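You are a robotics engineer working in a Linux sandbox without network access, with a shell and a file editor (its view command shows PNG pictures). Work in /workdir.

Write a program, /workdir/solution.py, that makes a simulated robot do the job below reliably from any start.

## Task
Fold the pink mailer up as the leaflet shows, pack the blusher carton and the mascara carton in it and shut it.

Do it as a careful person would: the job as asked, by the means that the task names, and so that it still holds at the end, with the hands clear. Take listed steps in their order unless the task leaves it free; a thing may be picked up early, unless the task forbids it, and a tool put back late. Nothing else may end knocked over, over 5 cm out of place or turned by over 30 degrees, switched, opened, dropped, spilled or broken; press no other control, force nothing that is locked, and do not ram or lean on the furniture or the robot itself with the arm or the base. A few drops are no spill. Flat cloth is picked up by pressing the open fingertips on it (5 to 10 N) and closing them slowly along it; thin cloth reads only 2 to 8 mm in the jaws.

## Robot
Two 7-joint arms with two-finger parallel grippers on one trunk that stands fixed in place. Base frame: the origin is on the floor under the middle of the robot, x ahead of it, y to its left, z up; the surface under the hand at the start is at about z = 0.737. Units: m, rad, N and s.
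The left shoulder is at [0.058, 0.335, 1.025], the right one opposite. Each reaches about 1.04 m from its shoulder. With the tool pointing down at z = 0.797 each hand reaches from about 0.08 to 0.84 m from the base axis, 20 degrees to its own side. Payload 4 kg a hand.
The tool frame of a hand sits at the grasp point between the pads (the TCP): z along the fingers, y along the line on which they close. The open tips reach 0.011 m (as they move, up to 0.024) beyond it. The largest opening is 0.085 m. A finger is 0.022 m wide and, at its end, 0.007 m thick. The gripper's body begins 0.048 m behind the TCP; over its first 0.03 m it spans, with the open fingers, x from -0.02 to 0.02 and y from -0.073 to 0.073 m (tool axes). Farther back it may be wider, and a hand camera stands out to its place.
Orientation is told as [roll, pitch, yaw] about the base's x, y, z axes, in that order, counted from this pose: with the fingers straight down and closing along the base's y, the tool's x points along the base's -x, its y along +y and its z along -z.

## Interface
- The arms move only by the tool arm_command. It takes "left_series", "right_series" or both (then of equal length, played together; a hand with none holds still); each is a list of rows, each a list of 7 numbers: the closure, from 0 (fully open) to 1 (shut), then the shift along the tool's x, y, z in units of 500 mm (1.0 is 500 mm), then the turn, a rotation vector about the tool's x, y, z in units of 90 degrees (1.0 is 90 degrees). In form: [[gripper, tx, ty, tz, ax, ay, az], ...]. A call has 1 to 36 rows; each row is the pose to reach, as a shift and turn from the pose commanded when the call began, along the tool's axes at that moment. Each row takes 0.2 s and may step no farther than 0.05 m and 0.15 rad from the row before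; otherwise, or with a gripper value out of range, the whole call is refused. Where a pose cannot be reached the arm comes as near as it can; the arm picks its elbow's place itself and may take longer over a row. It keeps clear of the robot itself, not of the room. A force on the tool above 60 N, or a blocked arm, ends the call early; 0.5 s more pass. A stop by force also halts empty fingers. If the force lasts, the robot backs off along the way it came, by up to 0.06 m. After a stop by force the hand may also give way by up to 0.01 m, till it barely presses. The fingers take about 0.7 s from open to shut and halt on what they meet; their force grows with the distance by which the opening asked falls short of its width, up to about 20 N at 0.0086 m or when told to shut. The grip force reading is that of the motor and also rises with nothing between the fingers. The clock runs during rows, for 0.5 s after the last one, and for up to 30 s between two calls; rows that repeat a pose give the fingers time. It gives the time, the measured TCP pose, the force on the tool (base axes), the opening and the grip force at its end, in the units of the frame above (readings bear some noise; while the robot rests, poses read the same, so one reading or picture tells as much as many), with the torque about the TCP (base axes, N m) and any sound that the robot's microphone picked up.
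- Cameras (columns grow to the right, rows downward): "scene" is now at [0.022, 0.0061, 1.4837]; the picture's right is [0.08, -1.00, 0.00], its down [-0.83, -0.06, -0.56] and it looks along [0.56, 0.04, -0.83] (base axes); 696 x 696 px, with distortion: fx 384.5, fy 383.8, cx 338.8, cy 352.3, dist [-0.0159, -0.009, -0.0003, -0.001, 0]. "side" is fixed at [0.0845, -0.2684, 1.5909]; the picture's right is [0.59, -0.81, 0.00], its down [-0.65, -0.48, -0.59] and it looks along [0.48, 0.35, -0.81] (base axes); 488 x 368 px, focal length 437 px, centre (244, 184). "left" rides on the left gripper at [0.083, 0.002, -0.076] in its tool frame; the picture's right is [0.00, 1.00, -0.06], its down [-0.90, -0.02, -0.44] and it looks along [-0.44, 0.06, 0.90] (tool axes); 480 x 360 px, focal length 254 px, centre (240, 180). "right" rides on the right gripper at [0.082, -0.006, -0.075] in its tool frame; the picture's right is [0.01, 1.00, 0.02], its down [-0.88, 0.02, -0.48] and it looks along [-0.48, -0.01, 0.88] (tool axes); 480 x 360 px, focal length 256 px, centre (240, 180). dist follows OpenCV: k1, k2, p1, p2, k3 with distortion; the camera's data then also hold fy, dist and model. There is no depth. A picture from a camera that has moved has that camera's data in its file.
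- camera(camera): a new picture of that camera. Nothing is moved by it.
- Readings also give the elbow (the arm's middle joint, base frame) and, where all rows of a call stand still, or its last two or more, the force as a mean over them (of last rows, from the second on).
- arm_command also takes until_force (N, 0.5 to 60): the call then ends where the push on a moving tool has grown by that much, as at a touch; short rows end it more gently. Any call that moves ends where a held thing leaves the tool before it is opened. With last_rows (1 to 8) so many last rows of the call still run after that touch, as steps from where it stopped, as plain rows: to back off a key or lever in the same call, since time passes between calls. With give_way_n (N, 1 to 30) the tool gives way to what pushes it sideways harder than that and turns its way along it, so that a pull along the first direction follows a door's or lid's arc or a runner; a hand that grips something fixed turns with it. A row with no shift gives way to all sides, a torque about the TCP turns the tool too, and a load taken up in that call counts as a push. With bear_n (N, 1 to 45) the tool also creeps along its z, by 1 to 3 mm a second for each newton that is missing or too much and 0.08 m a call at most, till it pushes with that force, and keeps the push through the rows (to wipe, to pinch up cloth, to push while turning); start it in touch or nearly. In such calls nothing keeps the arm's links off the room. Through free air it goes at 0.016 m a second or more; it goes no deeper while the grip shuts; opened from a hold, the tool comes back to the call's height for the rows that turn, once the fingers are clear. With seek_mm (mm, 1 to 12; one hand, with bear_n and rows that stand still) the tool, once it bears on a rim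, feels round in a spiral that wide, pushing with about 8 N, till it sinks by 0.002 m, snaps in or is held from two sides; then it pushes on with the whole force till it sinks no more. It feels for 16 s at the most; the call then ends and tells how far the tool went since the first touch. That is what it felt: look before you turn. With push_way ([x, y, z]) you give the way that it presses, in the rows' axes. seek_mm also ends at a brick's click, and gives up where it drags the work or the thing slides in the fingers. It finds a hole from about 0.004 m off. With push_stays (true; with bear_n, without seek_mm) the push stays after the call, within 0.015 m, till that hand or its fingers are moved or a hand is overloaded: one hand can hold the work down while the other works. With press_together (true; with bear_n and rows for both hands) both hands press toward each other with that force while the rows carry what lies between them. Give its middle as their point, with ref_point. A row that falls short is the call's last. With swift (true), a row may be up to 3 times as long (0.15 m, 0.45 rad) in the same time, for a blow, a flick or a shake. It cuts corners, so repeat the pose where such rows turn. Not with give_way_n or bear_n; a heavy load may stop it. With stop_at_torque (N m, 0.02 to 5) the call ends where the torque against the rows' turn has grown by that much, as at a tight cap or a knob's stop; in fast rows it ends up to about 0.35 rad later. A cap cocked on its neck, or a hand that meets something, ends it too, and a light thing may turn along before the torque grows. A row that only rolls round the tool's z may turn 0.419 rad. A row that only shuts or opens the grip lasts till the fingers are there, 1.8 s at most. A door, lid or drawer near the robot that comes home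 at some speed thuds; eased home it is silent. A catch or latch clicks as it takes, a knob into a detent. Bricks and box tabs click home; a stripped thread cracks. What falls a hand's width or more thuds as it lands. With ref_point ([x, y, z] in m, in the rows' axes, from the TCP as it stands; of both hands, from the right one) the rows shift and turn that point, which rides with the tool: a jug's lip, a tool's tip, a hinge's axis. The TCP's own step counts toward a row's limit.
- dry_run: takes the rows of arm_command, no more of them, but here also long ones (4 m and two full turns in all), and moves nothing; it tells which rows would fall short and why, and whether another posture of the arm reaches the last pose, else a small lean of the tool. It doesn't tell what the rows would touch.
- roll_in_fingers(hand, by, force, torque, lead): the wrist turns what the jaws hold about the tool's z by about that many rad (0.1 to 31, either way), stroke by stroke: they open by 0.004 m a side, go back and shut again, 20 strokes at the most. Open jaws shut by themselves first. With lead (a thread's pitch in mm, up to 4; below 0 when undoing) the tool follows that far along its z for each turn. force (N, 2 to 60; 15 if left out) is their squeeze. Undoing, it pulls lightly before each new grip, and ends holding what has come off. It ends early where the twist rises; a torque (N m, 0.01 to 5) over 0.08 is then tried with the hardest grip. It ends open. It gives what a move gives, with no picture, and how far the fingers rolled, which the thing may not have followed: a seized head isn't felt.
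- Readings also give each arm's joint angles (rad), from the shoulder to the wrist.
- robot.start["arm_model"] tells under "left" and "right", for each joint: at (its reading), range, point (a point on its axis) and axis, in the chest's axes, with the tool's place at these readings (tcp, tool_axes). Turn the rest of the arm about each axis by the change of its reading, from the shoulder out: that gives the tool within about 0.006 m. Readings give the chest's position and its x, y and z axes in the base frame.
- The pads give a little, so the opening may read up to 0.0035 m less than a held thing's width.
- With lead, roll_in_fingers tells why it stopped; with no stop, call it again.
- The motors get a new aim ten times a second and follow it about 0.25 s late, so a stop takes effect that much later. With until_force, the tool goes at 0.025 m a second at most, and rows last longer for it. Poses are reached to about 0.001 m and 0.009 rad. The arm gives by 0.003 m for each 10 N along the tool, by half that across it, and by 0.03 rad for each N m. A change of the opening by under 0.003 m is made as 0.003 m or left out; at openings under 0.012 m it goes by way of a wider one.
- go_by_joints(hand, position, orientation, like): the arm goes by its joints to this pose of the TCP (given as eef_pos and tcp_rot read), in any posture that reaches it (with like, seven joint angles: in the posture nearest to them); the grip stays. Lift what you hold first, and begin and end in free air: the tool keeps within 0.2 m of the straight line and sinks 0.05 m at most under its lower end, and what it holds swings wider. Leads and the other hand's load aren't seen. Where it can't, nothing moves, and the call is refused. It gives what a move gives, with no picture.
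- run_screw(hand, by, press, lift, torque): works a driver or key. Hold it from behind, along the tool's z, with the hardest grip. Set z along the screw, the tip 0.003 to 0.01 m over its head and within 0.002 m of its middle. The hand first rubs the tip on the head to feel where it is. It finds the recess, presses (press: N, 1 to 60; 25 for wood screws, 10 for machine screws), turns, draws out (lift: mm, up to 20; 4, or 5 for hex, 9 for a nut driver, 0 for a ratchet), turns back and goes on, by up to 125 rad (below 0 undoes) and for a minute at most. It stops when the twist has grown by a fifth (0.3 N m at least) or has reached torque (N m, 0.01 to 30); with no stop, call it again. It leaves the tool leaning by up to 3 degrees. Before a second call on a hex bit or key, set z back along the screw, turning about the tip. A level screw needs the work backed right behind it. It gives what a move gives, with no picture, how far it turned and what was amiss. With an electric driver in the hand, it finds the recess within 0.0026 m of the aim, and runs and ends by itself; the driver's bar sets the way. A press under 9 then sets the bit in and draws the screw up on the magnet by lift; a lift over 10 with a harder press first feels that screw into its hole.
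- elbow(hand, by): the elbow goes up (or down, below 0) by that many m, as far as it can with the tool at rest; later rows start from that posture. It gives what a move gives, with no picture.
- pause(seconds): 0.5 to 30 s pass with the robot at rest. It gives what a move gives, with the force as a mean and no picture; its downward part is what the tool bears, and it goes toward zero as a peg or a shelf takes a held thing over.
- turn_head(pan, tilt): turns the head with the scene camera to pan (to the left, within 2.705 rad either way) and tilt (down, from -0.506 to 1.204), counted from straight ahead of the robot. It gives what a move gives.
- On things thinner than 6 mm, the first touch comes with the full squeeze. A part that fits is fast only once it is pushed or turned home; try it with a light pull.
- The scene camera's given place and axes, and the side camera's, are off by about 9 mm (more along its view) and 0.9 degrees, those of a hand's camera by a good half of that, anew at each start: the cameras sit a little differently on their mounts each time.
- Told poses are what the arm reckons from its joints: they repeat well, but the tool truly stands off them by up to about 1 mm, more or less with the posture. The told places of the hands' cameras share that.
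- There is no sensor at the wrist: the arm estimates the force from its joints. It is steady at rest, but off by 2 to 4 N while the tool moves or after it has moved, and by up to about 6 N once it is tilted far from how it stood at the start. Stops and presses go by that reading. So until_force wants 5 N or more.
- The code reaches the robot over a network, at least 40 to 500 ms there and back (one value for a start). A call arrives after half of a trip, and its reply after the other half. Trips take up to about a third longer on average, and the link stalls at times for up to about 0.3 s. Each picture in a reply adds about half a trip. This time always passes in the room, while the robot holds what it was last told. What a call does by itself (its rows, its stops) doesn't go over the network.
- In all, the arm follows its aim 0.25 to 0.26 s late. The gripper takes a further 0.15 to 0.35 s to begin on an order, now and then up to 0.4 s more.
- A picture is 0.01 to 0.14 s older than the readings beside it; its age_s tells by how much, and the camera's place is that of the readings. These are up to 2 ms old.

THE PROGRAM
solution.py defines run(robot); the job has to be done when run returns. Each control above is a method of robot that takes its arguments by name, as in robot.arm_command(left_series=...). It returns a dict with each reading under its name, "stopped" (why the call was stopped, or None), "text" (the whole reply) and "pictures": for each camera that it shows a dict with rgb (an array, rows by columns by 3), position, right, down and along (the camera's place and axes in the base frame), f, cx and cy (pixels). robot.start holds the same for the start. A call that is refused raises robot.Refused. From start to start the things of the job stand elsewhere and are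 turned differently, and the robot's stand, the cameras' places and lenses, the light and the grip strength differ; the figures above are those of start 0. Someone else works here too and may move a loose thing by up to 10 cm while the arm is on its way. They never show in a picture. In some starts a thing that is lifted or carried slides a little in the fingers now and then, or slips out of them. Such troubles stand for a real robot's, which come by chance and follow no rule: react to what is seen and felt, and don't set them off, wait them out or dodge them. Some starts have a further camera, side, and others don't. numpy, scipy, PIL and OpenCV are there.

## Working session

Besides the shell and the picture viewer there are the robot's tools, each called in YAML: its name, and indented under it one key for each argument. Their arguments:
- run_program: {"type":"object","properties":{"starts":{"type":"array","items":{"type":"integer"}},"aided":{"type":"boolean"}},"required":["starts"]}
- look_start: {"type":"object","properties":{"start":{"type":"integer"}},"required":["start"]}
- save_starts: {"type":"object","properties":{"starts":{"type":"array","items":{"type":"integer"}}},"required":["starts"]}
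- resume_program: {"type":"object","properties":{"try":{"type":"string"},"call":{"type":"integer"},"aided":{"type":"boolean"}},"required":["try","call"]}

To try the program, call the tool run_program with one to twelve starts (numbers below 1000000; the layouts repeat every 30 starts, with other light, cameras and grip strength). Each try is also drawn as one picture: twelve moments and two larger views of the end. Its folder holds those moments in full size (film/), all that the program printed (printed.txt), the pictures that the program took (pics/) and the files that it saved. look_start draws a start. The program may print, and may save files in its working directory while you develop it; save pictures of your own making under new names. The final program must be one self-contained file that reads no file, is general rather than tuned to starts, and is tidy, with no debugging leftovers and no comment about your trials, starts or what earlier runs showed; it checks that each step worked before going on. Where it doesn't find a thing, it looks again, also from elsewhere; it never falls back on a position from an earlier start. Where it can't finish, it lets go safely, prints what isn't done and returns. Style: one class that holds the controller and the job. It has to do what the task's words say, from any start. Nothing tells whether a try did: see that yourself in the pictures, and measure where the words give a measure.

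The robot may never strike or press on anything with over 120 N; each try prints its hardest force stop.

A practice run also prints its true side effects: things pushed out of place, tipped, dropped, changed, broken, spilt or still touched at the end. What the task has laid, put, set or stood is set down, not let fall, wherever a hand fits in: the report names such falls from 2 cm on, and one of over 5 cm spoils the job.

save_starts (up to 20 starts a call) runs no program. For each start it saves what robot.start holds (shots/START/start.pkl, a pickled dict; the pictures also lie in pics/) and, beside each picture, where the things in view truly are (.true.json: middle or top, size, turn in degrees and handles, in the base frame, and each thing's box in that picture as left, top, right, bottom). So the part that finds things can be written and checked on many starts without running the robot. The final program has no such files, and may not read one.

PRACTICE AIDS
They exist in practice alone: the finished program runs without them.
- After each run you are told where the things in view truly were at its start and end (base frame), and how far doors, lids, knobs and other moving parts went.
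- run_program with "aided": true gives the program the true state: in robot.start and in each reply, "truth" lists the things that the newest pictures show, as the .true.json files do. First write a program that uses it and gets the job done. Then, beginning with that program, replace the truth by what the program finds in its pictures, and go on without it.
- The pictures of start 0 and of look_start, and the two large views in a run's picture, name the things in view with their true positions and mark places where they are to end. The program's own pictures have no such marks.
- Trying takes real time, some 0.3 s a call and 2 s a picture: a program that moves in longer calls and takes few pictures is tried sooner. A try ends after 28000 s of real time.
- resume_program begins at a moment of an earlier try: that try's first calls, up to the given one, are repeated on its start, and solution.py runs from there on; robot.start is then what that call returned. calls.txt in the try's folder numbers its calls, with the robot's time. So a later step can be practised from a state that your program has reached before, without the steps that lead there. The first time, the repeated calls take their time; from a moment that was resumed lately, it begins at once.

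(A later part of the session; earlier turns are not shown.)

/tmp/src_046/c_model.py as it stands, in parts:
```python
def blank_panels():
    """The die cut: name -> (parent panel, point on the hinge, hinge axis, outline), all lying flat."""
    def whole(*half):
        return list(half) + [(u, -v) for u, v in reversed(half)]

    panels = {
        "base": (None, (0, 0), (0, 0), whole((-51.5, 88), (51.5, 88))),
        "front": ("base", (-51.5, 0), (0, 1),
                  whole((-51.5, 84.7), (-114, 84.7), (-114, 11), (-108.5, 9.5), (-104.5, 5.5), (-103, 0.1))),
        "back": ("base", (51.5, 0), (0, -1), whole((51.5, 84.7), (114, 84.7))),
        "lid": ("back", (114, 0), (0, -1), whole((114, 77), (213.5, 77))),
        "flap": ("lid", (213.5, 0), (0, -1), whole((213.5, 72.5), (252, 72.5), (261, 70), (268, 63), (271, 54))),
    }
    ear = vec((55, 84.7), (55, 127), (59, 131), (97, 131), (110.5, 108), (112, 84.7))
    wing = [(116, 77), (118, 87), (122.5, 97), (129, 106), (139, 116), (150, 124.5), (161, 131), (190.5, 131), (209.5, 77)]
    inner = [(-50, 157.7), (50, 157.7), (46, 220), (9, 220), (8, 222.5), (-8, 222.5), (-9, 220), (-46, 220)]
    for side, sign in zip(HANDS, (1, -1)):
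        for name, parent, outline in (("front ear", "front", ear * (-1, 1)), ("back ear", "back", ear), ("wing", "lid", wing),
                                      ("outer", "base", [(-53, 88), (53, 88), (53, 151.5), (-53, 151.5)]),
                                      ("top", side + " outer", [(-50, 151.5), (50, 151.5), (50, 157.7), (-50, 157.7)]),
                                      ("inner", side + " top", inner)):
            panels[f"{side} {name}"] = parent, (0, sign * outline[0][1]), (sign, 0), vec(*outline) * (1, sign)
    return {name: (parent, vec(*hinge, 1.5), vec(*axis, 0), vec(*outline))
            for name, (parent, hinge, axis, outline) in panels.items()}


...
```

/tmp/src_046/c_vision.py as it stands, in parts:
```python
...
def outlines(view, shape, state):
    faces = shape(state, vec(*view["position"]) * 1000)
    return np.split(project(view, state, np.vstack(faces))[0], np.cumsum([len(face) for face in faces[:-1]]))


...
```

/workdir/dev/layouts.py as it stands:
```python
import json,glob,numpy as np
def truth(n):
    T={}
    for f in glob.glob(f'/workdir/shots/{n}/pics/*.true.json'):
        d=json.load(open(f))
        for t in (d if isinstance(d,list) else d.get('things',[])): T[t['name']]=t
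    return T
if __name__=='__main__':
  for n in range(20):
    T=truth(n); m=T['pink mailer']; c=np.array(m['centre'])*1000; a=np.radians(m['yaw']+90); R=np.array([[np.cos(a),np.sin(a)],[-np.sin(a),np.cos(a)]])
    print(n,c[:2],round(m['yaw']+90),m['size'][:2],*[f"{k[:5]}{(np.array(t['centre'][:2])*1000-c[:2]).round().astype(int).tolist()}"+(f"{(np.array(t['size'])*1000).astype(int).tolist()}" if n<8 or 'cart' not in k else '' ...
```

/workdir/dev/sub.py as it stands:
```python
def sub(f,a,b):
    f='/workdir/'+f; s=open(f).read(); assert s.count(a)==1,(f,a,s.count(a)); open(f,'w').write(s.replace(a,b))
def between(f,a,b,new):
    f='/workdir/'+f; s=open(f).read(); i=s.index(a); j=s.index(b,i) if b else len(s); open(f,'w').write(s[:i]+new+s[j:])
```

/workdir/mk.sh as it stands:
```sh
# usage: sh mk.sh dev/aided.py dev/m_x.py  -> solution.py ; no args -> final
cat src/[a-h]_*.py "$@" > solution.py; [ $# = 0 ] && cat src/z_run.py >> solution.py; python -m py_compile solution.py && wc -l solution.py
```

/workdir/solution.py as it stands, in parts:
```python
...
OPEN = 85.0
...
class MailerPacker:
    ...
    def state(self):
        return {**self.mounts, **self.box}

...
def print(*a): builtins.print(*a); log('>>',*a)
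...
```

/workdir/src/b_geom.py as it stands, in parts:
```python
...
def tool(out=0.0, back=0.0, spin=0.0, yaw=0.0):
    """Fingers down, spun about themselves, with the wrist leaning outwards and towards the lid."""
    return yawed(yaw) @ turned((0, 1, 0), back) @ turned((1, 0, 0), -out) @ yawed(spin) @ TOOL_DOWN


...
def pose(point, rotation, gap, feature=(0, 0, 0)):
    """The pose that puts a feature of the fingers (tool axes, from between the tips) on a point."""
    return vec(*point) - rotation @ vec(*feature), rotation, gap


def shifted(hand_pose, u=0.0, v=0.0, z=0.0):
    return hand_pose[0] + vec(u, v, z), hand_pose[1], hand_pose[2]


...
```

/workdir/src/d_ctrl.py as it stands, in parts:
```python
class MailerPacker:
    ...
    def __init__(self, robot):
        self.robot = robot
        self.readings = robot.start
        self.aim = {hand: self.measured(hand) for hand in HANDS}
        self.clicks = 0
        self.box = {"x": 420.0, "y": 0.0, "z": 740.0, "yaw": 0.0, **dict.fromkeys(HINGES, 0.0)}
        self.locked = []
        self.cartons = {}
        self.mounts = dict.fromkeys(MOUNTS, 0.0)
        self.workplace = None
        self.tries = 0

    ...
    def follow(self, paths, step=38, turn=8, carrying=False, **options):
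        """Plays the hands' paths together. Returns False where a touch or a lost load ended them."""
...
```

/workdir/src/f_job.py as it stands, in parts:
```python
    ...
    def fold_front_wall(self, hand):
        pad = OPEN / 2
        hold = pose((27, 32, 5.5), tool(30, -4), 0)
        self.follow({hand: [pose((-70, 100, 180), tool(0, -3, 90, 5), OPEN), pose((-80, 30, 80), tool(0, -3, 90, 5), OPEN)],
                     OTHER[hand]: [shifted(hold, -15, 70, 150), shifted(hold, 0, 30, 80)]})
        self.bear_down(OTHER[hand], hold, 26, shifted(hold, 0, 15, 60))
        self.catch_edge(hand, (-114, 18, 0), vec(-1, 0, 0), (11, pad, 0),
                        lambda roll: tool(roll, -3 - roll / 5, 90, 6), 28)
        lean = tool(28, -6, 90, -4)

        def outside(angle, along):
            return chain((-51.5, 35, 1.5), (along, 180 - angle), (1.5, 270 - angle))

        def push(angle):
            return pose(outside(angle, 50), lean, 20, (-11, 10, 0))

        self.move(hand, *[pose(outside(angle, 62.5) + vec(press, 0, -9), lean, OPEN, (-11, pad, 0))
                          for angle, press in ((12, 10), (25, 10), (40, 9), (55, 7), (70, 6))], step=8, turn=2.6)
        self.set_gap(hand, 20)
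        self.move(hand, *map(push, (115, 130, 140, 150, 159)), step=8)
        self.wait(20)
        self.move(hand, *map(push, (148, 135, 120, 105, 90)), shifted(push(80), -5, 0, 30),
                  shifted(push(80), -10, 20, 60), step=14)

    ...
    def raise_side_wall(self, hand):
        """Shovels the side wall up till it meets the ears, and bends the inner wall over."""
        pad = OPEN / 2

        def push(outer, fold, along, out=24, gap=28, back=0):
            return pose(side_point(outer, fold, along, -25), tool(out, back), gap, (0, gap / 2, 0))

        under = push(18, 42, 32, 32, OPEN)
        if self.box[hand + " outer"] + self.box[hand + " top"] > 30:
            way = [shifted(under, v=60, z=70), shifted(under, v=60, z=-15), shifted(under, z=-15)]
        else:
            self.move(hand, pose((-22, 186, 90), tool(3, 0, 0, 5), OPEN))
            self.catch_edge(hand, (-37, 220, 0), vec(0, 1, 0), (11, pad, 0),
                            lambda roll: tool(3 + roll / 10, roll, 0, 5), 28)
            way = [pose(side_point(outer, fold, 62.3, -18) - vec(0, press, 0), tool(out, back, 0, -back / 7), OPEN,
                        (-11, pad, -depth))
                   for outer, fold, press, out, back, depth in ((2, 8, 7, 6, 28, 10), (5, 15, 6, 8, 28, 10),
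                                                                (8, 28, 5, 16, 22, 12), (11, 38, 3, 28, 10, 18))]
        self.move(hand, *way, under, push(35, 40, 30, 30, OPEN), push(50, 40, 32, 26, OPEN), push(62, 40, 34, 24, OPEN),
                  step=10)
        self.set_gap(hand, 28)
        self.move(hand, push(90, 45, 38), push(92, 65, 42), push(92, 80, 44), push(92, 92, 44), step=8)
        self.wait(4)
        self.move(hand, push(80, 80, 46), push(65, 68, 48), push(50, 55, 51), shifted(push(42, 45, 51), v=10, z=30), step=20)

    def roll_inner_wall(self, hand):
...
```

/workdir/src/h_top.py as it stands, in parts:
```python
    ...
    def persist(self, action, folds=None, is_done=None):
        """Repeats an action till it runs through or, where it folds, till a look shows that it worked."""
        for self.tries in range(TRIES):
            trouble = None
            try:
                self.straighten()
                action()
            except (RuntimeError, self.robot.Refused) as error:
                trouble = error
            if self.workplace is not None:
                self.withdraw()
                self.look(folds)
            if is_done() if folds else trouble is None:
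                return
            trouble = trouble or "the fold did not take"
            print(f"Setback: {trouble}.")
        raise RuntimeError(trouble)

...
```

View /workdir/v/leaf.png

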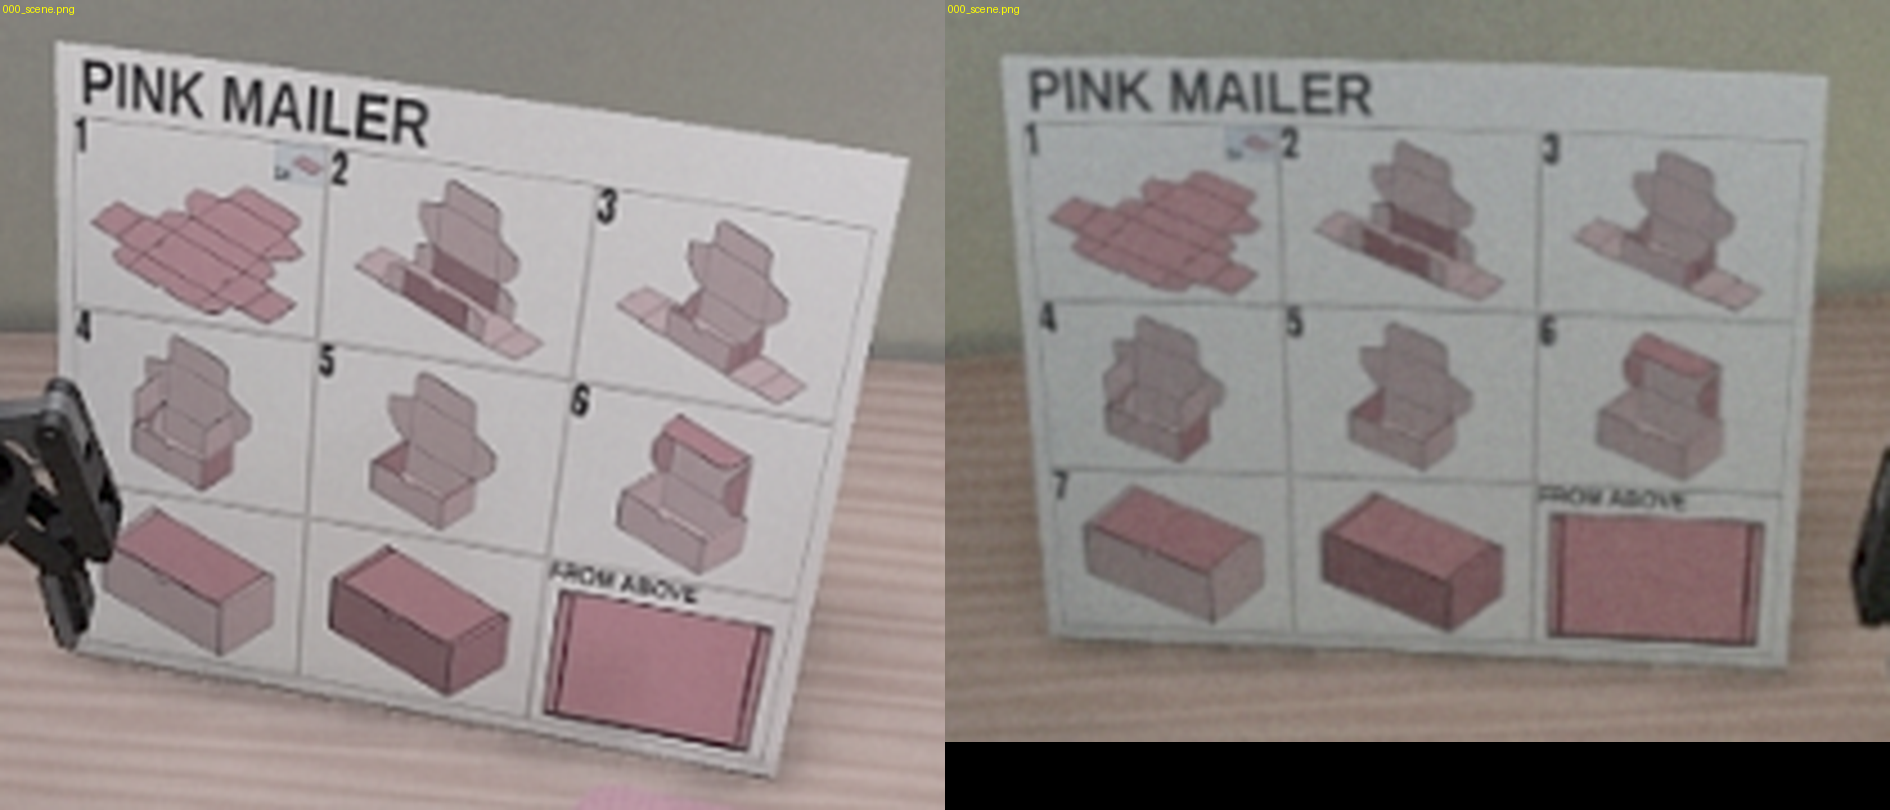

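View /workdir/runs/046_start72/film.png

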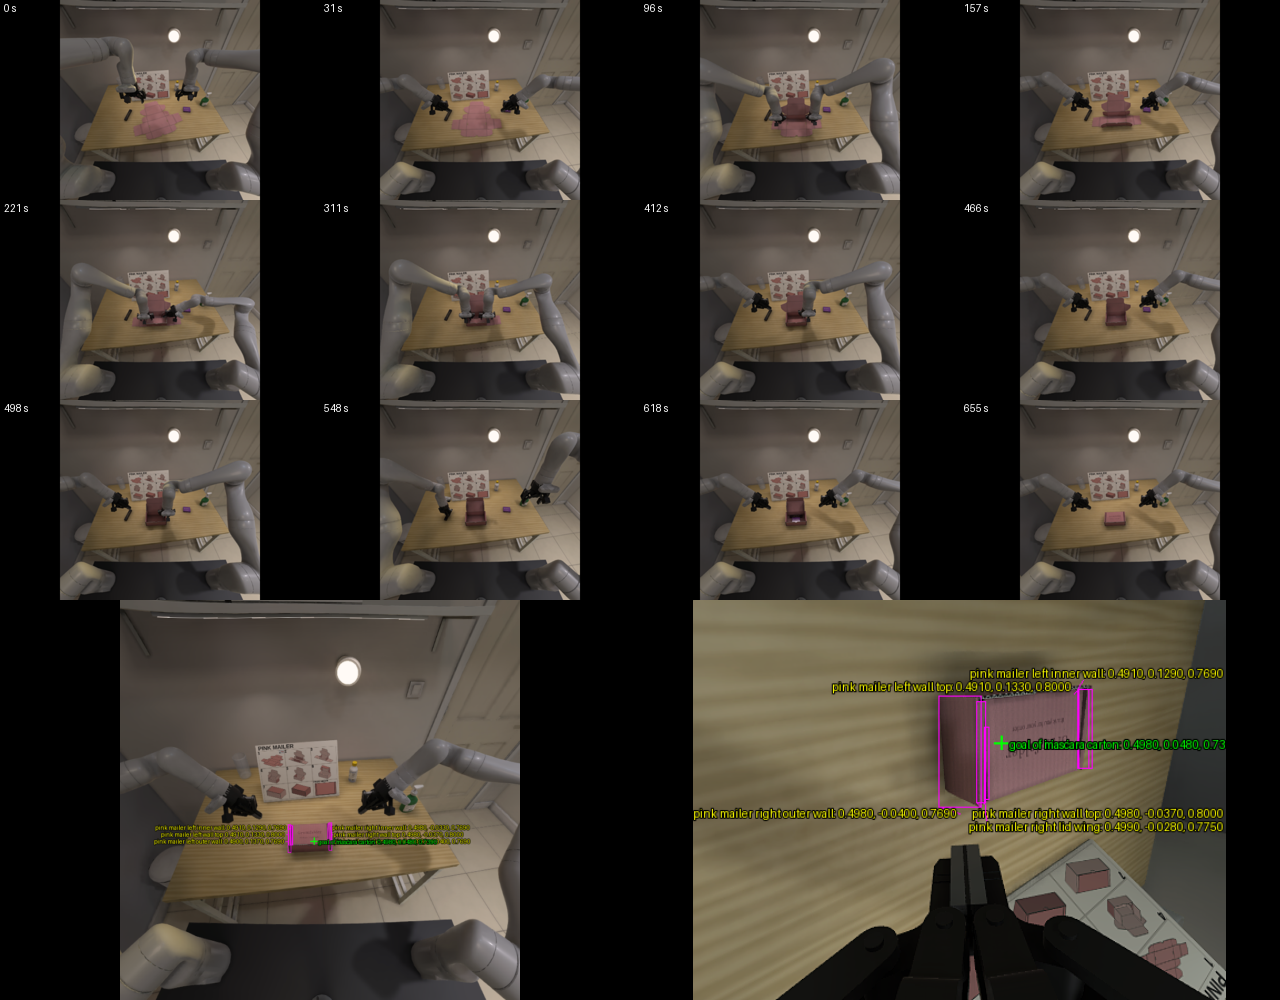

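```bash
cd /workdir && cat src/c_vision.py
```

```text
def box_faces(box, eye):
    """Of each panel of the mailer the face that is turned to the eye, in the base frame."""
    frames, faces = {None: (yawed(box["yaw"]), vec(box["x"], box["y"], box["z"]))}, []
    for name, (parent, hinge, axis, outline) in PANELS.items():
        axes, origin = frames[parent]
        fold = turned(axis, box.get(name, 0.0))
        axes, origin = frames[name] = axes @ fold, origin + axes @ (hinge - fold @ hinge)
        face = origin + outline @ axes[:, :2].T
        facing = np.clip((eye - face[0]) @ axes[:, 2] / 15, -1, 1)
        faces.append(face + axes[:, 2] * 1.5 * (1 + facing))
    return faces


def carton_faces(carton, eye=None):
    corners = vec((1, 1), (-1, 1), (-1, -1), (1, -1)) * (carton["length"] / 2, carton["width"] / 2)
    foot = vec(carton["x"], carton["y"], carton["z"]) + corners @ yawed(carton["yaw"])[:, :2].T
    top = foot + (0, 0, carton["height"])
    return [top] + [vec(foot[i - 1], foot[i], top[i], top[i - 1]) for i in range(4)]


def camera_frame(view, mounts):
    """The camera's place and axes, corrected for how it sits on its mount."""
    error = vec(*[mounts[view["camera"], i] for i in range(6)])
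    axes = vec(view["right"], view["down"], view["along"])
    return vec(*view["position"]) * 1000 + error[:3] @ axes, turned(error[3:], 1) @ axes


def lens(view):
    return (vec((view["f"], 0, view["cx"]), (0, view.get("fy", view["f"]), view["cy"]), (0, 0, 1)),
            vec(*view.get("dist", [0] * 5)))


def project(view, mounts, points):
    """Pixels and depths of points of the base frame."""
    eye, axes = camera_frame(view, mounts)
    local = (points - eye) @ axes.T
    rays = local / np.maximum(local[:, 2:], 10)
    matrix, (k1, k2, p1, p2, k3) = lens(view)
    x, y = rays[:, 0], rays[:, 1]
    r2 = np.minimum(x * x + y * y, 2.0)
    radial = 1 + r2 * (k1 + r2 * (k2 + r2 * k3))
    bent = np.c_[x * radial + 2 * p1 * x * y + p2 * (r2 + 2 * x * x), y * radial + p1 * (r2 + 2 * y * y) + 2 * p2 * x * y]
    return bent * matrix.diagonal()[:2] + matrix[:2, 2], local[:, 2]


def on_plane(view, mounts, pixels, height):
    """Where the rays through pixels meet a level plane."""
    eye, axes = camera_frame(view, mounts)
    flat = cv2.undistortPoints(np.reshape(pixels, (-1, 1, 2)).astype(float), *lens(view))[:, 0]
    rays = np.c_[flat, np.ones(len(flat))] @ axes
    return eye + rays * (height - eye[2]) / np.minimum(rays[:, 2:], -0.05)


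def outlines(view, shape, state):
    faces = shape(state, vec(*view["position"]) * 1000)
    return np.split(project(view, state, np.vstack(faces))[0], np.cumsum([len(face) for face in faces[:-1]]))


def filled(view, polygons, scale=1):
    mask = np.zeros(np.multiply(view["rgb"].shape[:2], scale), np.uint8)
    for polygon in polygons:
        cv2.fillPoly(mask, [np.round(polygon * scale * 8).astype(np.int32)], 1, shift=3)
    return mask


def sampled(image, pixels, order=1):
    return map_coordinates(image, [pixels[..., 1], pixels[..., 0]], order=order)


def log_colours(view, blur=0.8):
    return np.moveaxis(np.log(cv2.GaussianBlur(np.float32(view["rgb"]), (0, 0), blur) + 6), 2, 0)


def silhouette(view, polygons):
    """Points on the rim of the polygons' union, as weights of the corners, and the normals there."""
    corners = np.vstack(polygons)
    weights, normals, first = [], [], 0
    for polygon in polygons:
        sense = np.sign(cv2.contourArea(np.float32(polygon), True))
        for i in range(len(polygon)):
            j = (i + 1) % len(polygon)
            edge = polygon[j] - polygon[i]
            count = min(60, round(np.linalg.norm(edge) / 4))
            if count:
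                part = np.zeros((count, len(corners)))
                part[:, first + j] = (np.arange(count) + 0.5) / count
                part[:, first + i] = 1 - part[:, first + j]
                weights.append(part)
                normals += [sense * vec(edge[1], -edge[0]) / np.linalg.norm(edge)] * count
        first += len(polygon)
    weights, normals = np.vstack(weights), np.array(normals)
    probes = (weights @ corners)[:, None] + normals[:, None] * vec(-4, -1.5, 1, 2.5, 4)[:, None]
    covered = sampled(filled(view, polygons, 2), probes * 2, 0)
    keep = (covered[:, 1] > 0) & ~covered[:, 2:].any(1) & sampled(view["clear"], probes, 0).all(1)
    return weights[keep], normals[keep]


def edge_offsets(view, points, normals, reach):
    """How far along each normal the view's evidence falls off, and whether it clearly does."""
    steps = np.arange(-reach - 3, reach + 3.1, 0.5)
    line = points[:, None] + normals[:, None] * steps[:, None]
    across = normals[:, None, ::-1] * (1.5, -1.5)
    profile = np.mean([sampled(view["evidence"], line + side * across) for side in (-1, 0, 1)], axis=0)
    windows = np.lib.stride_tricks.sliding_window_view(profile, 13, axis=1)
    clipped = np.clip(windows, 0, 1)
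    fall = clipped[..., :6].mean(2) - clipped[..., 7:].mean(2)
    fall *= sampled(view["clear"], line[:, 12:], 0)
    best = np.arange(len(points)), (fall * (1 - 0.4 * abs(steps[6:-6]) / reach)).argmax(1)
    slope = np.maximum(-np.diff(windows[best], axis=1), 0) ** 2 + 1e-9
    return steps[6:-6][best[1]] + slope @ np.arange(-2.75, 3, 0.5) / slope.sum(1), fall[best] > 0.35


def fit(views, shape, start, spreads, reaches=(14, 9, 6, 4, 3, 3)):
    """Moves the values named in spreads till the shape's rim lies on the edges seen in the views.

    Returns the new state and the share of the rim that found its edge.
    """
    state, keys = dict(start), list(spreads)
    stiffness = 1 / vec(*spreads.values()) ** 2
    for reach in reaches:
        matrix = np.diag(stiffness)
        pull = stiffness * [start[key] - state[key] for key in keys]
        matched = [False]
        for view in views:
            polygons = outlines(view, shape, state)
            weights, normals = silhouette(view, polygons)
            points = weights @ np.vstack(polygons)
            offsets, found = edge_offsets(view, points, normals, reach)
            slopes = np.column_stack([
                ((weights @ np.vstack(outlines(view, shape, {**state, key: state[key] + 0.05})) - points) * normals).sum(1)
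                for key in keys]) / 0.05
            trust = found / (1 + (offsets / (0.5 * reach)) ** 2) ** 2 / 4
            matrix += slopes.T @ (slopes * trust[:, None])
            pull += slopes.T @ (offsets * trust)
            matched += list(found & (abs(offsets) < 2.5))
        for key, change in zip(keys, np.linalg.solve(matrix, pull)):
            state[key] += change
    return state, np.mean(matched)


def agreement(views, shape, state):
    """How much evidence the shape covers, less what it covers in vain, in square centimetres."""
    total = 0.0
    for view in views:
        covered = (filled(view, outlines(view, shape, state)) & view["clear"]) > 0
        pixel = np.linalg.norm(vec(*view["position"]) * 1000 - (state["x"], state["y"], state["z"])) / view["f"]
        total += (2 * np.clip(view["evidence"][covered], 0, 1) - 1).sum() * pixel ** 2 / 100
    return total / len(views)


def pinkness(view):
    red, green, blue = log_colours(view)
    return red + blue - 2 * green


def mark_pink(view, state):
    """Scales the view's pinkness so that the mailer reads 1 and the table round it 0."""
    pink, mask = pinkness(view), filled(view, outlines(view, box_faces, state))
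    inside = pink[(mask & view["clear"]) > 0]
    around = pink[(cv2.dilate(mask, np.ones((61, 61), np.uint8)) & ~mask & view["clear"]) > 0]
    low = np.median(around) if around.size else 0.0
    high = np.median(inside) if inside.size else 0.0
    view["evidence"] = (pink - low) / max(high - low, 0.15)


def locate_box(view, state):
    """Searches the whole picture for the mailer as it is folded now, at any turn."""
    pink = pinkness(view)[::2, ::2]
    pink = np.clip(pink, np.median(pink), np.percentile(pink, 99.8))
    for _ in range(2):
        found = []
        for yaw in range(-66, 67, 6):
            mask = filled(view, outlines(view, box_faces, {**state, "yaw": yaw}))[::2, ::2]
            left, top, width, height = cv2.boundingRect(cv2.dilate(mask, np.ones((11, 11), np.uint8)))
            match = cv2.matchTemplate(pink, np.float32(mask[top:top + height, left:left + width]), cv2.TM_CCOEFF_NORMED)
            _, score, _, corner = cv2.minMaxLoc(match)
            found.append((score, yaw, 2 * (corner[0] - left), 2 * (corner[1] - top)))
        _, yaw, *shift = max(found)
        pixel = project(view, state, vec((state["x"], state["y"], state["z"])))[0] + shift
        x, y, _ = on_plane(view, state, pixel, state["z"])[0]
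        state = {**state, "x": np.clip(x, 200, 750), "y": np.clip(y, -400, 400), "yaw": yaw}
    return state


def clear_of_hands(view, mounts, hands):
    """Mask of the pixels that the hands and forearms, given as (TCP, rotation, gap, elbow), leave free."""
    clear = np.ones(view["rgb"].shape[:2], np.uint8)
    for hand, (tcp, rotation, gap, elbow) in hands.items():
        balls = [(0, side * (gap / 2 + y), tip_reach(gap) - z, radius) for side in (1, -1)
                 for y, z, radius in ((3, 6, 14), (4, 20, 14), (8, 34, 17), (16, 52, 23), (25, 75, 26))]
        if hand != view["camera"]:
            balls += [(83, 0, -76, 28), (55, 0, -150, 48), (0, 45, -70, 25), (0, -45, -70, 25)]
            balls += [(0, 0, -z, 54) for z in range(100, 340, 30)]
            balls += [(*point, 58) for point in np.linspace((0, 0, -310), rotation.T @ (elbow - tcp), 10)]
        balls = np.array(balls)
        pixels, depths = project(view, mounts, tcp + balls[:, :3] @ rotation.T)
        for pixel, depth, radius in zip(pixels, depths, balls[:, 3]):
            if depth > 1.5 * radius:
                cv2.circle(clear, tuple(map(int, pixel)), int(view["f"] * radius / depth) + 2, 0, -1)
    return clear


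def calibrate(views, state):
    """Fits the flat mailer's place together with how the cameras sit on their mounts."""
    for reaches in ((24, 18, 14, 9), (9, 6, 4, 3, 3)):
        for view in views:
            mark_pink(view, state)
        state, share = fit(views, box_faces, state, {**PLACE, "z": 10, **MOUNTS}, reaches)
    return state, share


def track_box(views, state, folds):
    """Fits the mailer's place and folds after an attempt at the given ones, which may have gone wrong."""
    def likeliest(options):
        return max(options, key=lambda option: agreement(views, box_faces, option)
                   - sum(abs(option[hinge] - angle) for hinge, angle in folds.items()) / 90)

    def settled(guess, spreads, reaches):
        guess, share = fit(views, box_faces, guess, spreads, reaches)
        return {**guess, **{hinge: min(guess[hinge], 91) for hinge in ("front", "back", "lid")}}, share

    stages = [{hinge: state[hinge] + (angle - state[hinge]) * part for hinge, angle in folds.items()}
              for part in np.linspace(1, 0, 11 if folds else 1)]
    for view in views:
        mark_pink(view, {**state, **folds})
    for reaches in ((20, 14, 9, 6), (9, 6)):
        state, _ = settled(likeliest([{**state, **stage} for stage in stages]), PLACE, reaches)
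    for _ in range(2):
        for hinge in folds:
            angles = range(-72, 91, 6) if hinge == "lid" else range(-48, 91, 6) if "ear" in hinge else range(0, 91, 6)
            state = likeliest([state] + [{**state, hinge: angle} for angle in angles])
        loose = ["lid", "flap", "left wing", "right wing"]
        if max(state["left outer"], state["right outer"]) < 75:
            loose += ["back"] + [hinge for hinge in HINGES if "ear" in hinge]
        state, share = settled(state, {**PLACE, **dict.fromkeys(loose, 4)}, (9, 6, 4, 3))
    return state, share


def clear_of_box(view, state, inside):
    """Mask of the pixels that show the inside of the open mailer, or of those that show the table round it."""
    polygons = dict(zip(PANELS, outlines(view, box_faces, state)))
    if not inside:
        return 1 - filled(view, polygons.values())
    rim = vec((49, 82, 64), (-49, 82, 64), (-49, -82, 64), (49, -82, 64)) @ yawed(state["yaw"]).T
    opening = filled(view, [project(view, state, rim + (state["x"], state["y"], state["z"]))[0]])
    return opening & ~filled(view, [polygons[name] for name in ("flap", "left wing", "right wing")])


def carton_tint(view, name, inside):
    """What sets a carton off: purple for the blusher; for the mascara black, or lack of pink in the shady box."""
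    red, green, blue = log_colours(view)
    if name == "blusher":
        return 2 * blue - green - red
    return 4 * green - 2.8 * red - 1.5 * blue if inside else 0.7 * blue - 1.7 * red


def locate_carton(view, tint, state, name):
    """The place where a patch of the carton's size stands out most from all four sides, and by how much."""
    length, width, height = CARTONS[name]
    xs, ys = np.meshgrid(np.arange(-150, 1250, 4.0), np.arange(-700, 700, 4.0))
    pixels, _ = project(view, state, np.c_[xs.ravel(), ys.ravel(), np.full(xs.size, state["z"] + 14)])
    pixels = pixels.reshape(*xs.shape, 2)
    seen = (sampled(view["clear"], pixels, 0) > 0) & (xs > state["x"] - 130) & (xs < 950)
    table = sampled(tint, pixels)
    table = np.float32(np.clip(table - np.median(table[seen]), -0.3, 1.5) * seen if seen.any() else seen)
    rows, columns = int(width / 4) | 1, int(length / 4) | 1
    found = []
    for yaw in range(0, 180, 5):
        turn = cv2.getRotationMatrix2D((175, 175), yaw, 1)
        level = cv2.warpAffine(table, turn, table.shape)
        flanks = [np.roll(cv2.blur(level, size), side * shift, axis) for side in (1, -1)
                  for size, shift, axis in (((columns, 3), rows // 2 + 4, 0), ((3, rows), columns // 2 + 4, 1))]
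        _, score, _, peak = cv2.minMaxLoc(cv2.blur(level, (columns, rows)) - np.maximum(np.max(flanks, 0), 0))
        found.append((score, yaw, *cv2.invertAffineTransform(turn) @ (*peak, 1)))
    score, yaw, column, row = max(found)
    return {"x": xs[0, 0] + 4 * column, "y": ys[0, 0] + 4 * row, "z": state["z"], "yaw": yaw,
            "length": length, "width": width, "height": height}, score


def measure_carton(view, state, name, inside=False):
    """Finds the carton in a view and fits its place and size; None where it is not clearly seen."""
    tint = carton_tint(view, name, inside)
    carton, score = locate_carton(view, tint, state, name)
    state = {**state, **carton}
    mask = filled(view, outlines(view, carton_faces, state))
    size = np.sqrt(mask.sum())
    around = cv2.dilate(mask, np.ones((int(size / 2) | 1,) * 2, np.uint8)) & ~mask & view["clear"]
    if score < 0.45 or not around.any():
        return None
    low, high = np.median(tint[around > 0]), np.median(tint[mask > 0])
    view = {**view, "evidence": (tint - low) / max(high - low, 0.3)}
    spreads = {"x": 20, "y": 20, "yaw": 20, "length": 5, "width": 4, "height": 2}
    state, share = fit([view], carton_faces, state, spreads, np.maximum(3, np.round(size / vec(7, 10, 15, 25, 25))))
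    return {key: state[key] for key in carton} if share > (0.4 if inside else 0.65) else None
```

```bash
cd /workdir; sh mk.sh && python dev/smoke.py 2 | tail -2; awk 'length>120{print FILENAME": "FNR" "length}' src/*.py; python -m pyflakes solution.py 2>&1 | head; python - <<'EOF'
import re,ast
s=open('/workdir/solution.py').read(); t=ast.parse(s)
names=[n.name for n in ast.walk(t) if isinstance(n,ast.FunctionDef)]+[x.id for n in t.body if isinstance(n,ast.Assign) for x in n.targets]
print('unused',[n for n in names if len(re.findall(r'\b'+n+r'\b',s))<2])
L=s.split('\n')
for i,l in enumerate(L):
    if re.match(r'(def|class) ',l) and (L[i-1] or L[i-2] or not L[i-3]): print('top',i,l)
    if re.match(r'    (def|# ---)',l) and L[i-1] and not L[i-1].strip().endswith(('"""',':')): print('meth',i,l)
EOF
```

```text
1242 solution.py
The mailer is folded, packed and shut.
robot time 623
src/c_model.py: 17 123
src/c_model.py: 20 126
src/c_vision.py: 44 122
src/c_vision.py: 132 123
src/f_job.py: 140 124
src/f_job.py: 218 125
python3.13: No module named pyflakes
unused ['__init__']
top 116 def blank_panels():
```

```bash
cd /workdir && python - <<'EOF'
import sys; sys.path.insert(0,'dev')
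from sub import *
sub('src/c_model.py',"""    wing = [(116, 77), (118, 87), (122.5, 97), (129, 106), (139, 116), (150, 124.5), (161, 131), (190.5, 131), (209.5, 77)]
""","""    wing = [(116, 77), (118, 87), (122.5, 97), (129, 106), (139, 116), (150, 124.5), (161, 131), (190.5, 131),
            (209.5, 77)]
""")
sub('src/c_model.py',"""("back ear", "back", ear), ("wing", "lid", wing),
""","""("back ear", "back", ear),
                                      ("wing", "lid", wing),
""")
sub('src/c_vision.py',"p2 * (r2 + 2 * x * x), y * radial","p2 * (r2 + 2 * x * x),\n                 y * radial")
between('src/c_vision.py',"            slopes = np.column_stack([","            trust =","""            nudged = [np.vstack(outlines(view, shape, {**state, key: state[key] + 0.05})) for key in keys]
            slopes = np.column_stack([((weights @ corners - points) * normals).sum(1) for corners in nudged]) / 0.05
""")
sub('src/f_job.py',"""        self.follow({hand: [pose((-70, 100, 180), tool(0, -3, 90, 5), OPEN), pose((-80, 30, 80), tool(0, -3, 90, 5), OPEN)],
""","""        above = pose((-80, 30, 80), tool(0, -3, 90, 5), OPEN)
        self.follow({hand: [shifted(above, 10, 70, 100), above],
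""")
sub('src/f_job.py',"shifted(push(42, 45, 51), v=10, z=30), step=20)","shifted(push(42, 45, 51), v=10, z=30),\n                  step=20)")
s=open('src/b_geom.py').read().rstrip('\n')+'\n'; open('src/b_geom.py','w').write(s)
s=open('src/h_top.py').read().replace("except (RuntimeError, self.robot.Refused) as error","except self.setbacks as error"); open('src/h_top.py','w').write(s)
sub('src/d_ctrl.py',"        self.readings = robot.start\n","        self.setbacks = RuntimeError, ValueError, cv2.error, robot.Refused\n        self.readings = robot.start\n")
EOF
sh mk.sh && python dev/smoke.py 2 | tail -2; sed -n 108,118p solution.py; grep -n "truth\|open(\|pickle\|start [0-9]" solution.py; cp solution.py /tmp/final_v1.py
```

```text
1246 solution.py
The mailer is folded, packed and shut.
robot time 623

def side_point(outer, fold, along, u):
    """A point on the outside of the left inner wall."""
    v, _, z = chain((88, 0, 1.5), (63.5, outer), (6.2, outer + max(fold / 2, fold - 13)),
                    (along, outer + fold), (-1.5, outer + fold + 90))
    return vec(u, v, z)


def blank_panels():
    """The die cut: name -> (parent panel, point on the hinge, hinge axis, outline), all lying flat."""
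    def whole(*half):
```

run_program:
  starts: [20,21,22,23,24,25,26,27,28,29]

```text
start 20: the program ran to its end; ended at 666 s after 350 calls; force stops 0; side effects: none; picture: runs/048_start20/film.png
truly, at the start (base frame, m): pink mailer middle [0.445, -0.017, 0.742], turned -101.0 degrees; blusher carton middle [0.539, -0.258, 0.748], turned -92.0 degrees; pink mailer inside top [0.449, -0.018, 0.743], turned -101.0 degrees; mascara carton middle [0.576, 0.385, 0.749], turned -165.0 degrees; pink mailer right back ear middle [0.505, -0.138, 0.742], turned to 0.0 degrees (shut 90.0, open 0.0); pink mailer right lid wing middle [0.588, -0.147, 0.742], turned to 0.0 degrees (shut 90.0, open 0.0); pink mailer right inner wall middle [0.409, -0.203, 0.742], turned to -0.0 degrees (shut 90.0, open 0.0); pink mailer right wall top middle [0.416, -0.17, 0.742], turned to -0.0 degrees (shut 90.0, open 0.0); pink mailer right outer wall middle [0.422, -0.135, 0.742], turned to -0.0 degrees (shut 90.0, open 0.0); pink mailer back wall middle [0.527, -0.033, 0.742], turned to -0.0 degrees (shut 90.0, open 0.0); pink mailer lid middle [0.607, -0.048, 0.742], turned to -0.0 degrees (shut 90.0, open 0.0); pink mailer right front ear middle [0.345, -0.108, 0.742], turned to -0.0 degrees (shut 90.0, open 0.0); pink mailer tuck flap middle [0.683, -0.063, 0.742], turned to -0.0 degrees (shut 90.0, open 0.0); pink mailer left inner wall middle [0.481, 0.168, 0.742], turned to -0.0 degrees (shut 90.0, open 0.0); pink mailer left wall top middle [0.474, 0.135, 0.742], turned to -0.0 degrees (shut 90.0, open 0.0); pink mailer left outer wall middle [0.468, 0.1, 0.742], turned to -0.0 degrees (shut 90.0, open 0.0)
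truly, at the end (base frame, m): pink mailer middle [0.48, -0.021, 0.742], turned -92.0 degrees; blusher carton middle [0.475, -0.023, 0.751], turned -92.0 degrees; pink mailer inside top [0.484, -0.022, 0.743], turned -92.0 degrees; mascara carton middle [0.517, -0.024, 0.752], turned -92.0 degrees; pink mailer left wall top middle [0.483, 0.064, 0.804], turned to 94.2 degrees (shut 90.0, open 0.0); pink mailer right wall top middle [0.477, -0.107, 0.804], turned to 93.9 degrees (shut 90.0, open 0.0); pink mailer left outer wall middle [0.483, 0.067, 0.773], turned to 89.6 degrees (shut 90.0, open 0.0); pink mailer right outer wall middle [0.477, -0.11, 0.773], turned to 89.6 degrees (shut 90.0, open 0.0); pink mailer left lid wing middle [0.484, 0.055, 0.779], turned to 91.5 degrees (shut 90.0, open 0.0); pink mailer right lid wing middle [0.479, -0.098, 0.779], turned to 91.1 degrees (shut 90.0, open 0.0); pink mailer left inner wall middle [0.483, 0.06, 0.773], turned to 85.1 degrees (shut 90.0, open 0.0); pink mailer right inner wall middle [0.478, -0.103, 0.773], turned to 85.4 degrees (shut 90.0, open 0.0); pink mailer right back ear middle [0.506, -0.107, 0.771], turned to 89.5 degrees (shut 90.0, open 0.0); pink mailer left front ear middle [0.454, 0.065, 0.772], turned to 89.4 degrees (shut 90.0, open 0.0); pink mailer left back ear middle [0.511, 0.063, 0.771], turned to 89.5 degrees (shut 90.0, open 0.0); pink mailer right front ear middle [0.448, -0.106, 0.772], turned to 89.4 degrees (shut 90.0, open 0.0)
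truly, parts that move: pink mailer right back ear turns from 90 (shut) to 0 (open) degrees: 0 at the start, -50.6 to 149.3 on the way, 89.5 at the end; pink mailer right lid wing turns from 90 (shut) to 0 (open) degrees: 0 at the start, -2.1 to 157.8 on the way, 91.1 at the end; pink mailer right inner wall turns from 90 (shut) to 0 (open) degrees: -0 at the start, -0 to 109.5 on the way, 85.4 at the end; pink mailer right wall top turns from 90 (shut) to 0 (open) degrees: -0 at the start, -0 to 98.8 on the way, 93.9 at the end; pink mailer right outer wall turns from 90 (shut) to 0 (open) degrees: -0 at the start, -0 to 90.5 on the way, 89.6 at the end; pink mailer back wall turns from 90 (shut) to 0 (open) degrees: -0 at the start, -0 to 152.6 on the way, 89.7 at the end; pink mailer lid turns from 90 (shut) to 0 (open) degrees: -0 at the start, -62.5 to 91.5 on the way, 91.4 at the end; pink mailer right front ear turns from 90 (shut) to 0 (open) degrees: -0 at the start, -27.9 to 148.9 on the way, 89.4 at the end
Setback: the fingers missed the mascara.
The mailer is folded, packed and shut.

start 21: the program ran to its end; ended at 774 s after 361 calls; force stops 0; side effects: none; picture: runs/048_start21/film.png
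truly, at the start (base frame, m): pink mailer middle [0.468, 0.075, 0.745], turned -109.0 degrees; blusher carton middle [0.609, -0.329, 0.752], turned -86.0 degrees; pink mailer inside top [0.472, 0.074, 0.747], turned -109.0 degrees; mascara carton middle [0.62, 0.325, 0.753], turned 161.0 degrees; pink mailer right back ear middle [0.51, -0.053, 0.745], turned to 0.0 degrees (shut 90.0, open 0.0); pink mailer right inner wall middle [0.406, -0.103, 0.745], turned to -0.0 degrees (shut 90.0, open 0.0); pink mailer right lid wing middle [0.59, -0.073, 0.745], turned to 0.0 degrees (shut 90.0, open 0.0); pink mailer right wall top middle [0.417, -0.071, 0.745], turned to -0.0 degrees (shut 90.0, open 0.0); pink mailer right outer wall middle [0.428, -0.038, 0.745], turned to -0.0 degrees (shut 90.0, open 0.0); pink mailer left inner wall middle [0.53, 0.254, 0.745], turned to -0.0 degrees (shut 90.0, open 0.0); pink mailer left wall top middle [0.519, 0.222, 0.745], turned to -0.0 degrees (shut 90.0, open 0.0); pink mailer left front ear middle [0.426, 0.204, 0.745], turned to -0.0 degrees (shut 90.0, open 0.0); pink mailer left outer wall middle [0.507, 0.189, 0.745], turned to -0.0 degrees (shut 90.0, open 0.0); pink mailer lid middle [0.623, 0.021, 0.745], turned to -0.0 degrees (shut 90.0, open 0.0); pink mailer back wall middle [0.546, 0.048, 0.745], turned to -0.0 degrees (shut 90.0, open 0.0); pink mailer left back ear middle [0.58, 0.15, 0.745], turned to 0.0 degrees (shut 90.0, open 0.0)
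truly, at the end (base frame, m): pink mailer middle [0.498, 0.054, 0.745], turned -87.0 degrees; blusher carton middle [0.49, 0.054, 0.755], turned -87.0 degrees; pink mailer inside top [0.502, 0.055, 0.747], turned -87.0 degrees; mascara carton middle [0.533, 0.054, 0.756], turned 93.0 degrees; pink mailer left wall top middle [0.494, 0.14, 0.808], turned to 92.6 degrees (shut 90.0, open 0.0); pink mailer right wall top middle [0.502, -0.031, 0.808], turned to 93.9 degrees (shut 90.0, open 0.0); pink mailer left outer wall middle [0.494, 0.143, 0.777], turned to 89.6 degrees (shut 90.0, open 0.0); pink mailer left lid wing middle [0.496, 0.13, 0.783], turned to 92.5 degrees (shut 90.0, open 0.0); pink mailer left inner wall middle [0.494, 0.136, 0.777], turned to 86.7 degrees (shut 90.0, open 0.0); pink mailer left back ear middle [0.522, 0.141, 0.775], turned to 89.5 degrees (shut 90.0, open 0.0); pink mailer left front ear middle [0.465, 0.138, 0.776], turned to 89.4 degrees (shut 90.0, open 0.0); pink mailer right outer wall middle [0.502, -0.034, 0.777], turned to 89.6 degrees (shut 90.0, open 0.0); pink mailer right lid wing middle [0.503, -0.022, 0.783], turned to 91.4 degrees (shut 90.0, open 0.0); pink mailer right front ear middle [0.473, -0.032, 0.776], turned to 89.4 degrees (shut 90.0, open 0.0); pink mailer right inner wall middle [0.502, -0.027, 0.777], turned to 85.4 degrees (shut 90.0, open 0.0); pink mailer lid middle [0.498, 0.054, 0.806], turned to 91.5 degrees (shut 90.0, open 0.0)
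truly, parts that move: pink mailer right back ear turns from 90 (shut) to 0 (open) degrees: 0 at the start, -48.7 to 147.9 on the way, 89.5 at the end; pink mailer right inner wall turns from 90 (shut) to 0 (open) degrees: -0 at the start, -0 to 116.4 on the way, 85.4 at the end; pink mailer right lid wing turns from 90 (shut) to 0 (open) degrees: 0 at the start, 0 to 158.6 on the way, 91.4 at the end; pink mailer right wall top turns from 90 (shut) to 0 (open) degrees: -0 at the start, -0 to 99 on the way, 93.9 at the end; pink mailer right outer wall turns from 90 (shut) to 0 (open) degrees: -0 at the start, -0 to 90.5 on the way, 89.6 at the end; pink mailer left inner wall turns from 90 (shut) to 0 (open) degrees: -0 at the start, -0 to 116.4 on the way, 86.7 at the end; pink mailer left wall top turns from 90 (shut) to 0 (open) degrees: -0 at the start, -0 to 98.5 on the way, 92.6 at the end; pink mailer left front ear turns from 90 (shut) to 0 (open) degrees: -0 at the start, -27.9 to 153 on the way, 89.4 at the end
Setback: the fold did not take.
The mailer is folded, packed and shut.

start 22: the program ran to its end; ended at 692 s after 332 calls; force stops 0; side effects: none; picture: runs/048_start22/film.png
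truly, at the start (base frame, m): pink mailer middle [0.433, -0.077, 0.751], turned -110.0 degrees; blusher carton middle [0.612, -0.33, 0.758], turned -100.0 degrees; pink mailer inside top [0.437, -0.078, 0.753], turned -110.0 degrees; mascara carton middle [0.622, 0.308, 0.759], turned -51.0 degrees; pink mailer right lid wing middle [0.553, -0.227, 0.751], turned to 0.0 degrees (shut 90.0, open 0.0); pink mailer right back ear middle [0.473, -0.206, 0.751], turned to 0.0 degrees (shut 90.0, open 0.0); pink mailer lid middle [0.587, -0.133, 0.751], turned to -0.0 degrees (shut 90.0, open 0.0); pink mailer back wall middle [0.511, -0.105, 0.751], turned to -0.0 degrees (shut 90.0, open 0.0); pink mailer tuck flap middle [0.66, -0.16, 0.751], turned to -0.0 degrees (shut 90.0, open 0.0); pink mailer right outer wall middle [0.392, -0.189, 0.751], turned to -0.0 degrees (shut 90.0, open 0.0); pink mailer right wall top middle [0.38, -0.222, 0.751], turned to -0.0 degrees (shut 90.0, open 0.0); pink mailer right inner wall middle [0.368, -0.254, 0.751], turned to -0.0 degrees (shut 90.0, open 0.0); pink mailer left lid wing middle [0.622, -0.039, 0.751], turned to 0.0 degrees (shut 90.0, open 0.0); pink mailer right front ear middle [0.319, -0.15, 0.751], turned to -0.0 degrees (shut 90.0, open 0.0); pink mailer left inner wall middle [0.498, 0.101, 0.751], turned to -0.0 degrees (shut 90.0, open 0.0); pink mailer left back ear middle [0.547, -0.004, 0.751], turned to 0.0 degrees (shut 90.0, open 0.0)
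truly, at the end (base frame, m): pink mailer middle [0.46, -0.038, 0.751], turned -92.0 degrees; blusher carton middle [0.452, -0.038, 0.761], turned -92.0 degrees; pink mailer inside top [0.464, -0.038, 0.753], turned -92.0 degrees; mascara carton middle [0.495, -0.042, 0.762], turned -92.0 degrees; pink mailer right wall top middle [0.457, -0.123, 0.814], turned to 94.1 degrees (shut 90.0, open 0.0); pink mailer left wall top middle [0.462, 0.047, 0.814], turned to 94.4 degrees (shut 90.0, open 0.0); pink mailer right outer wall middle [0.457, -0.127, 0.783], turned to 89.6 degrees (shut 90.0, open 0.0); pink mailer left outer wall middle [0.463, 0.05, 0.783], turned to 89.6 degrees (shut 90.0, open 0.0); pink mailer right lid wing middle [0.459, -0.114, 0.789], turned to 93.3 degrees (shut 90.0, open 0.0); pink mailer left lid wing middle [0.464, 0.038, 0.789], turned to 92.4 degrees (shut 90.0, open 0.0); pink mailer right inner wall middle [0.457, -0.12, 0.783], turned to 85.2 degrees (shut 90.0, open 0.0); pink mailer right back ear middle [0.485, -0.124, 0.781], turned to 89.5 degrees (shut 90.0, open 0.0); pink mailer left inner wall middle [0.462, 0.043, 0.783], turned to 85.0 degrees (shut 90.0, open 0.0); pink mailer left front ear middle [0.433, 0.048, 0.782], turned to 89.4 degrees (shut 90.0, open 0.0); pink mailer right front ear middle [0.428, -0.122, 0.782], turned to 89.4 degrees (shut 90.0, open 0.0); pink mailer left back ear middle [0.491, 0.046, 0.781], turned to 89.5 degrees (shut 90.0, open 0.0)
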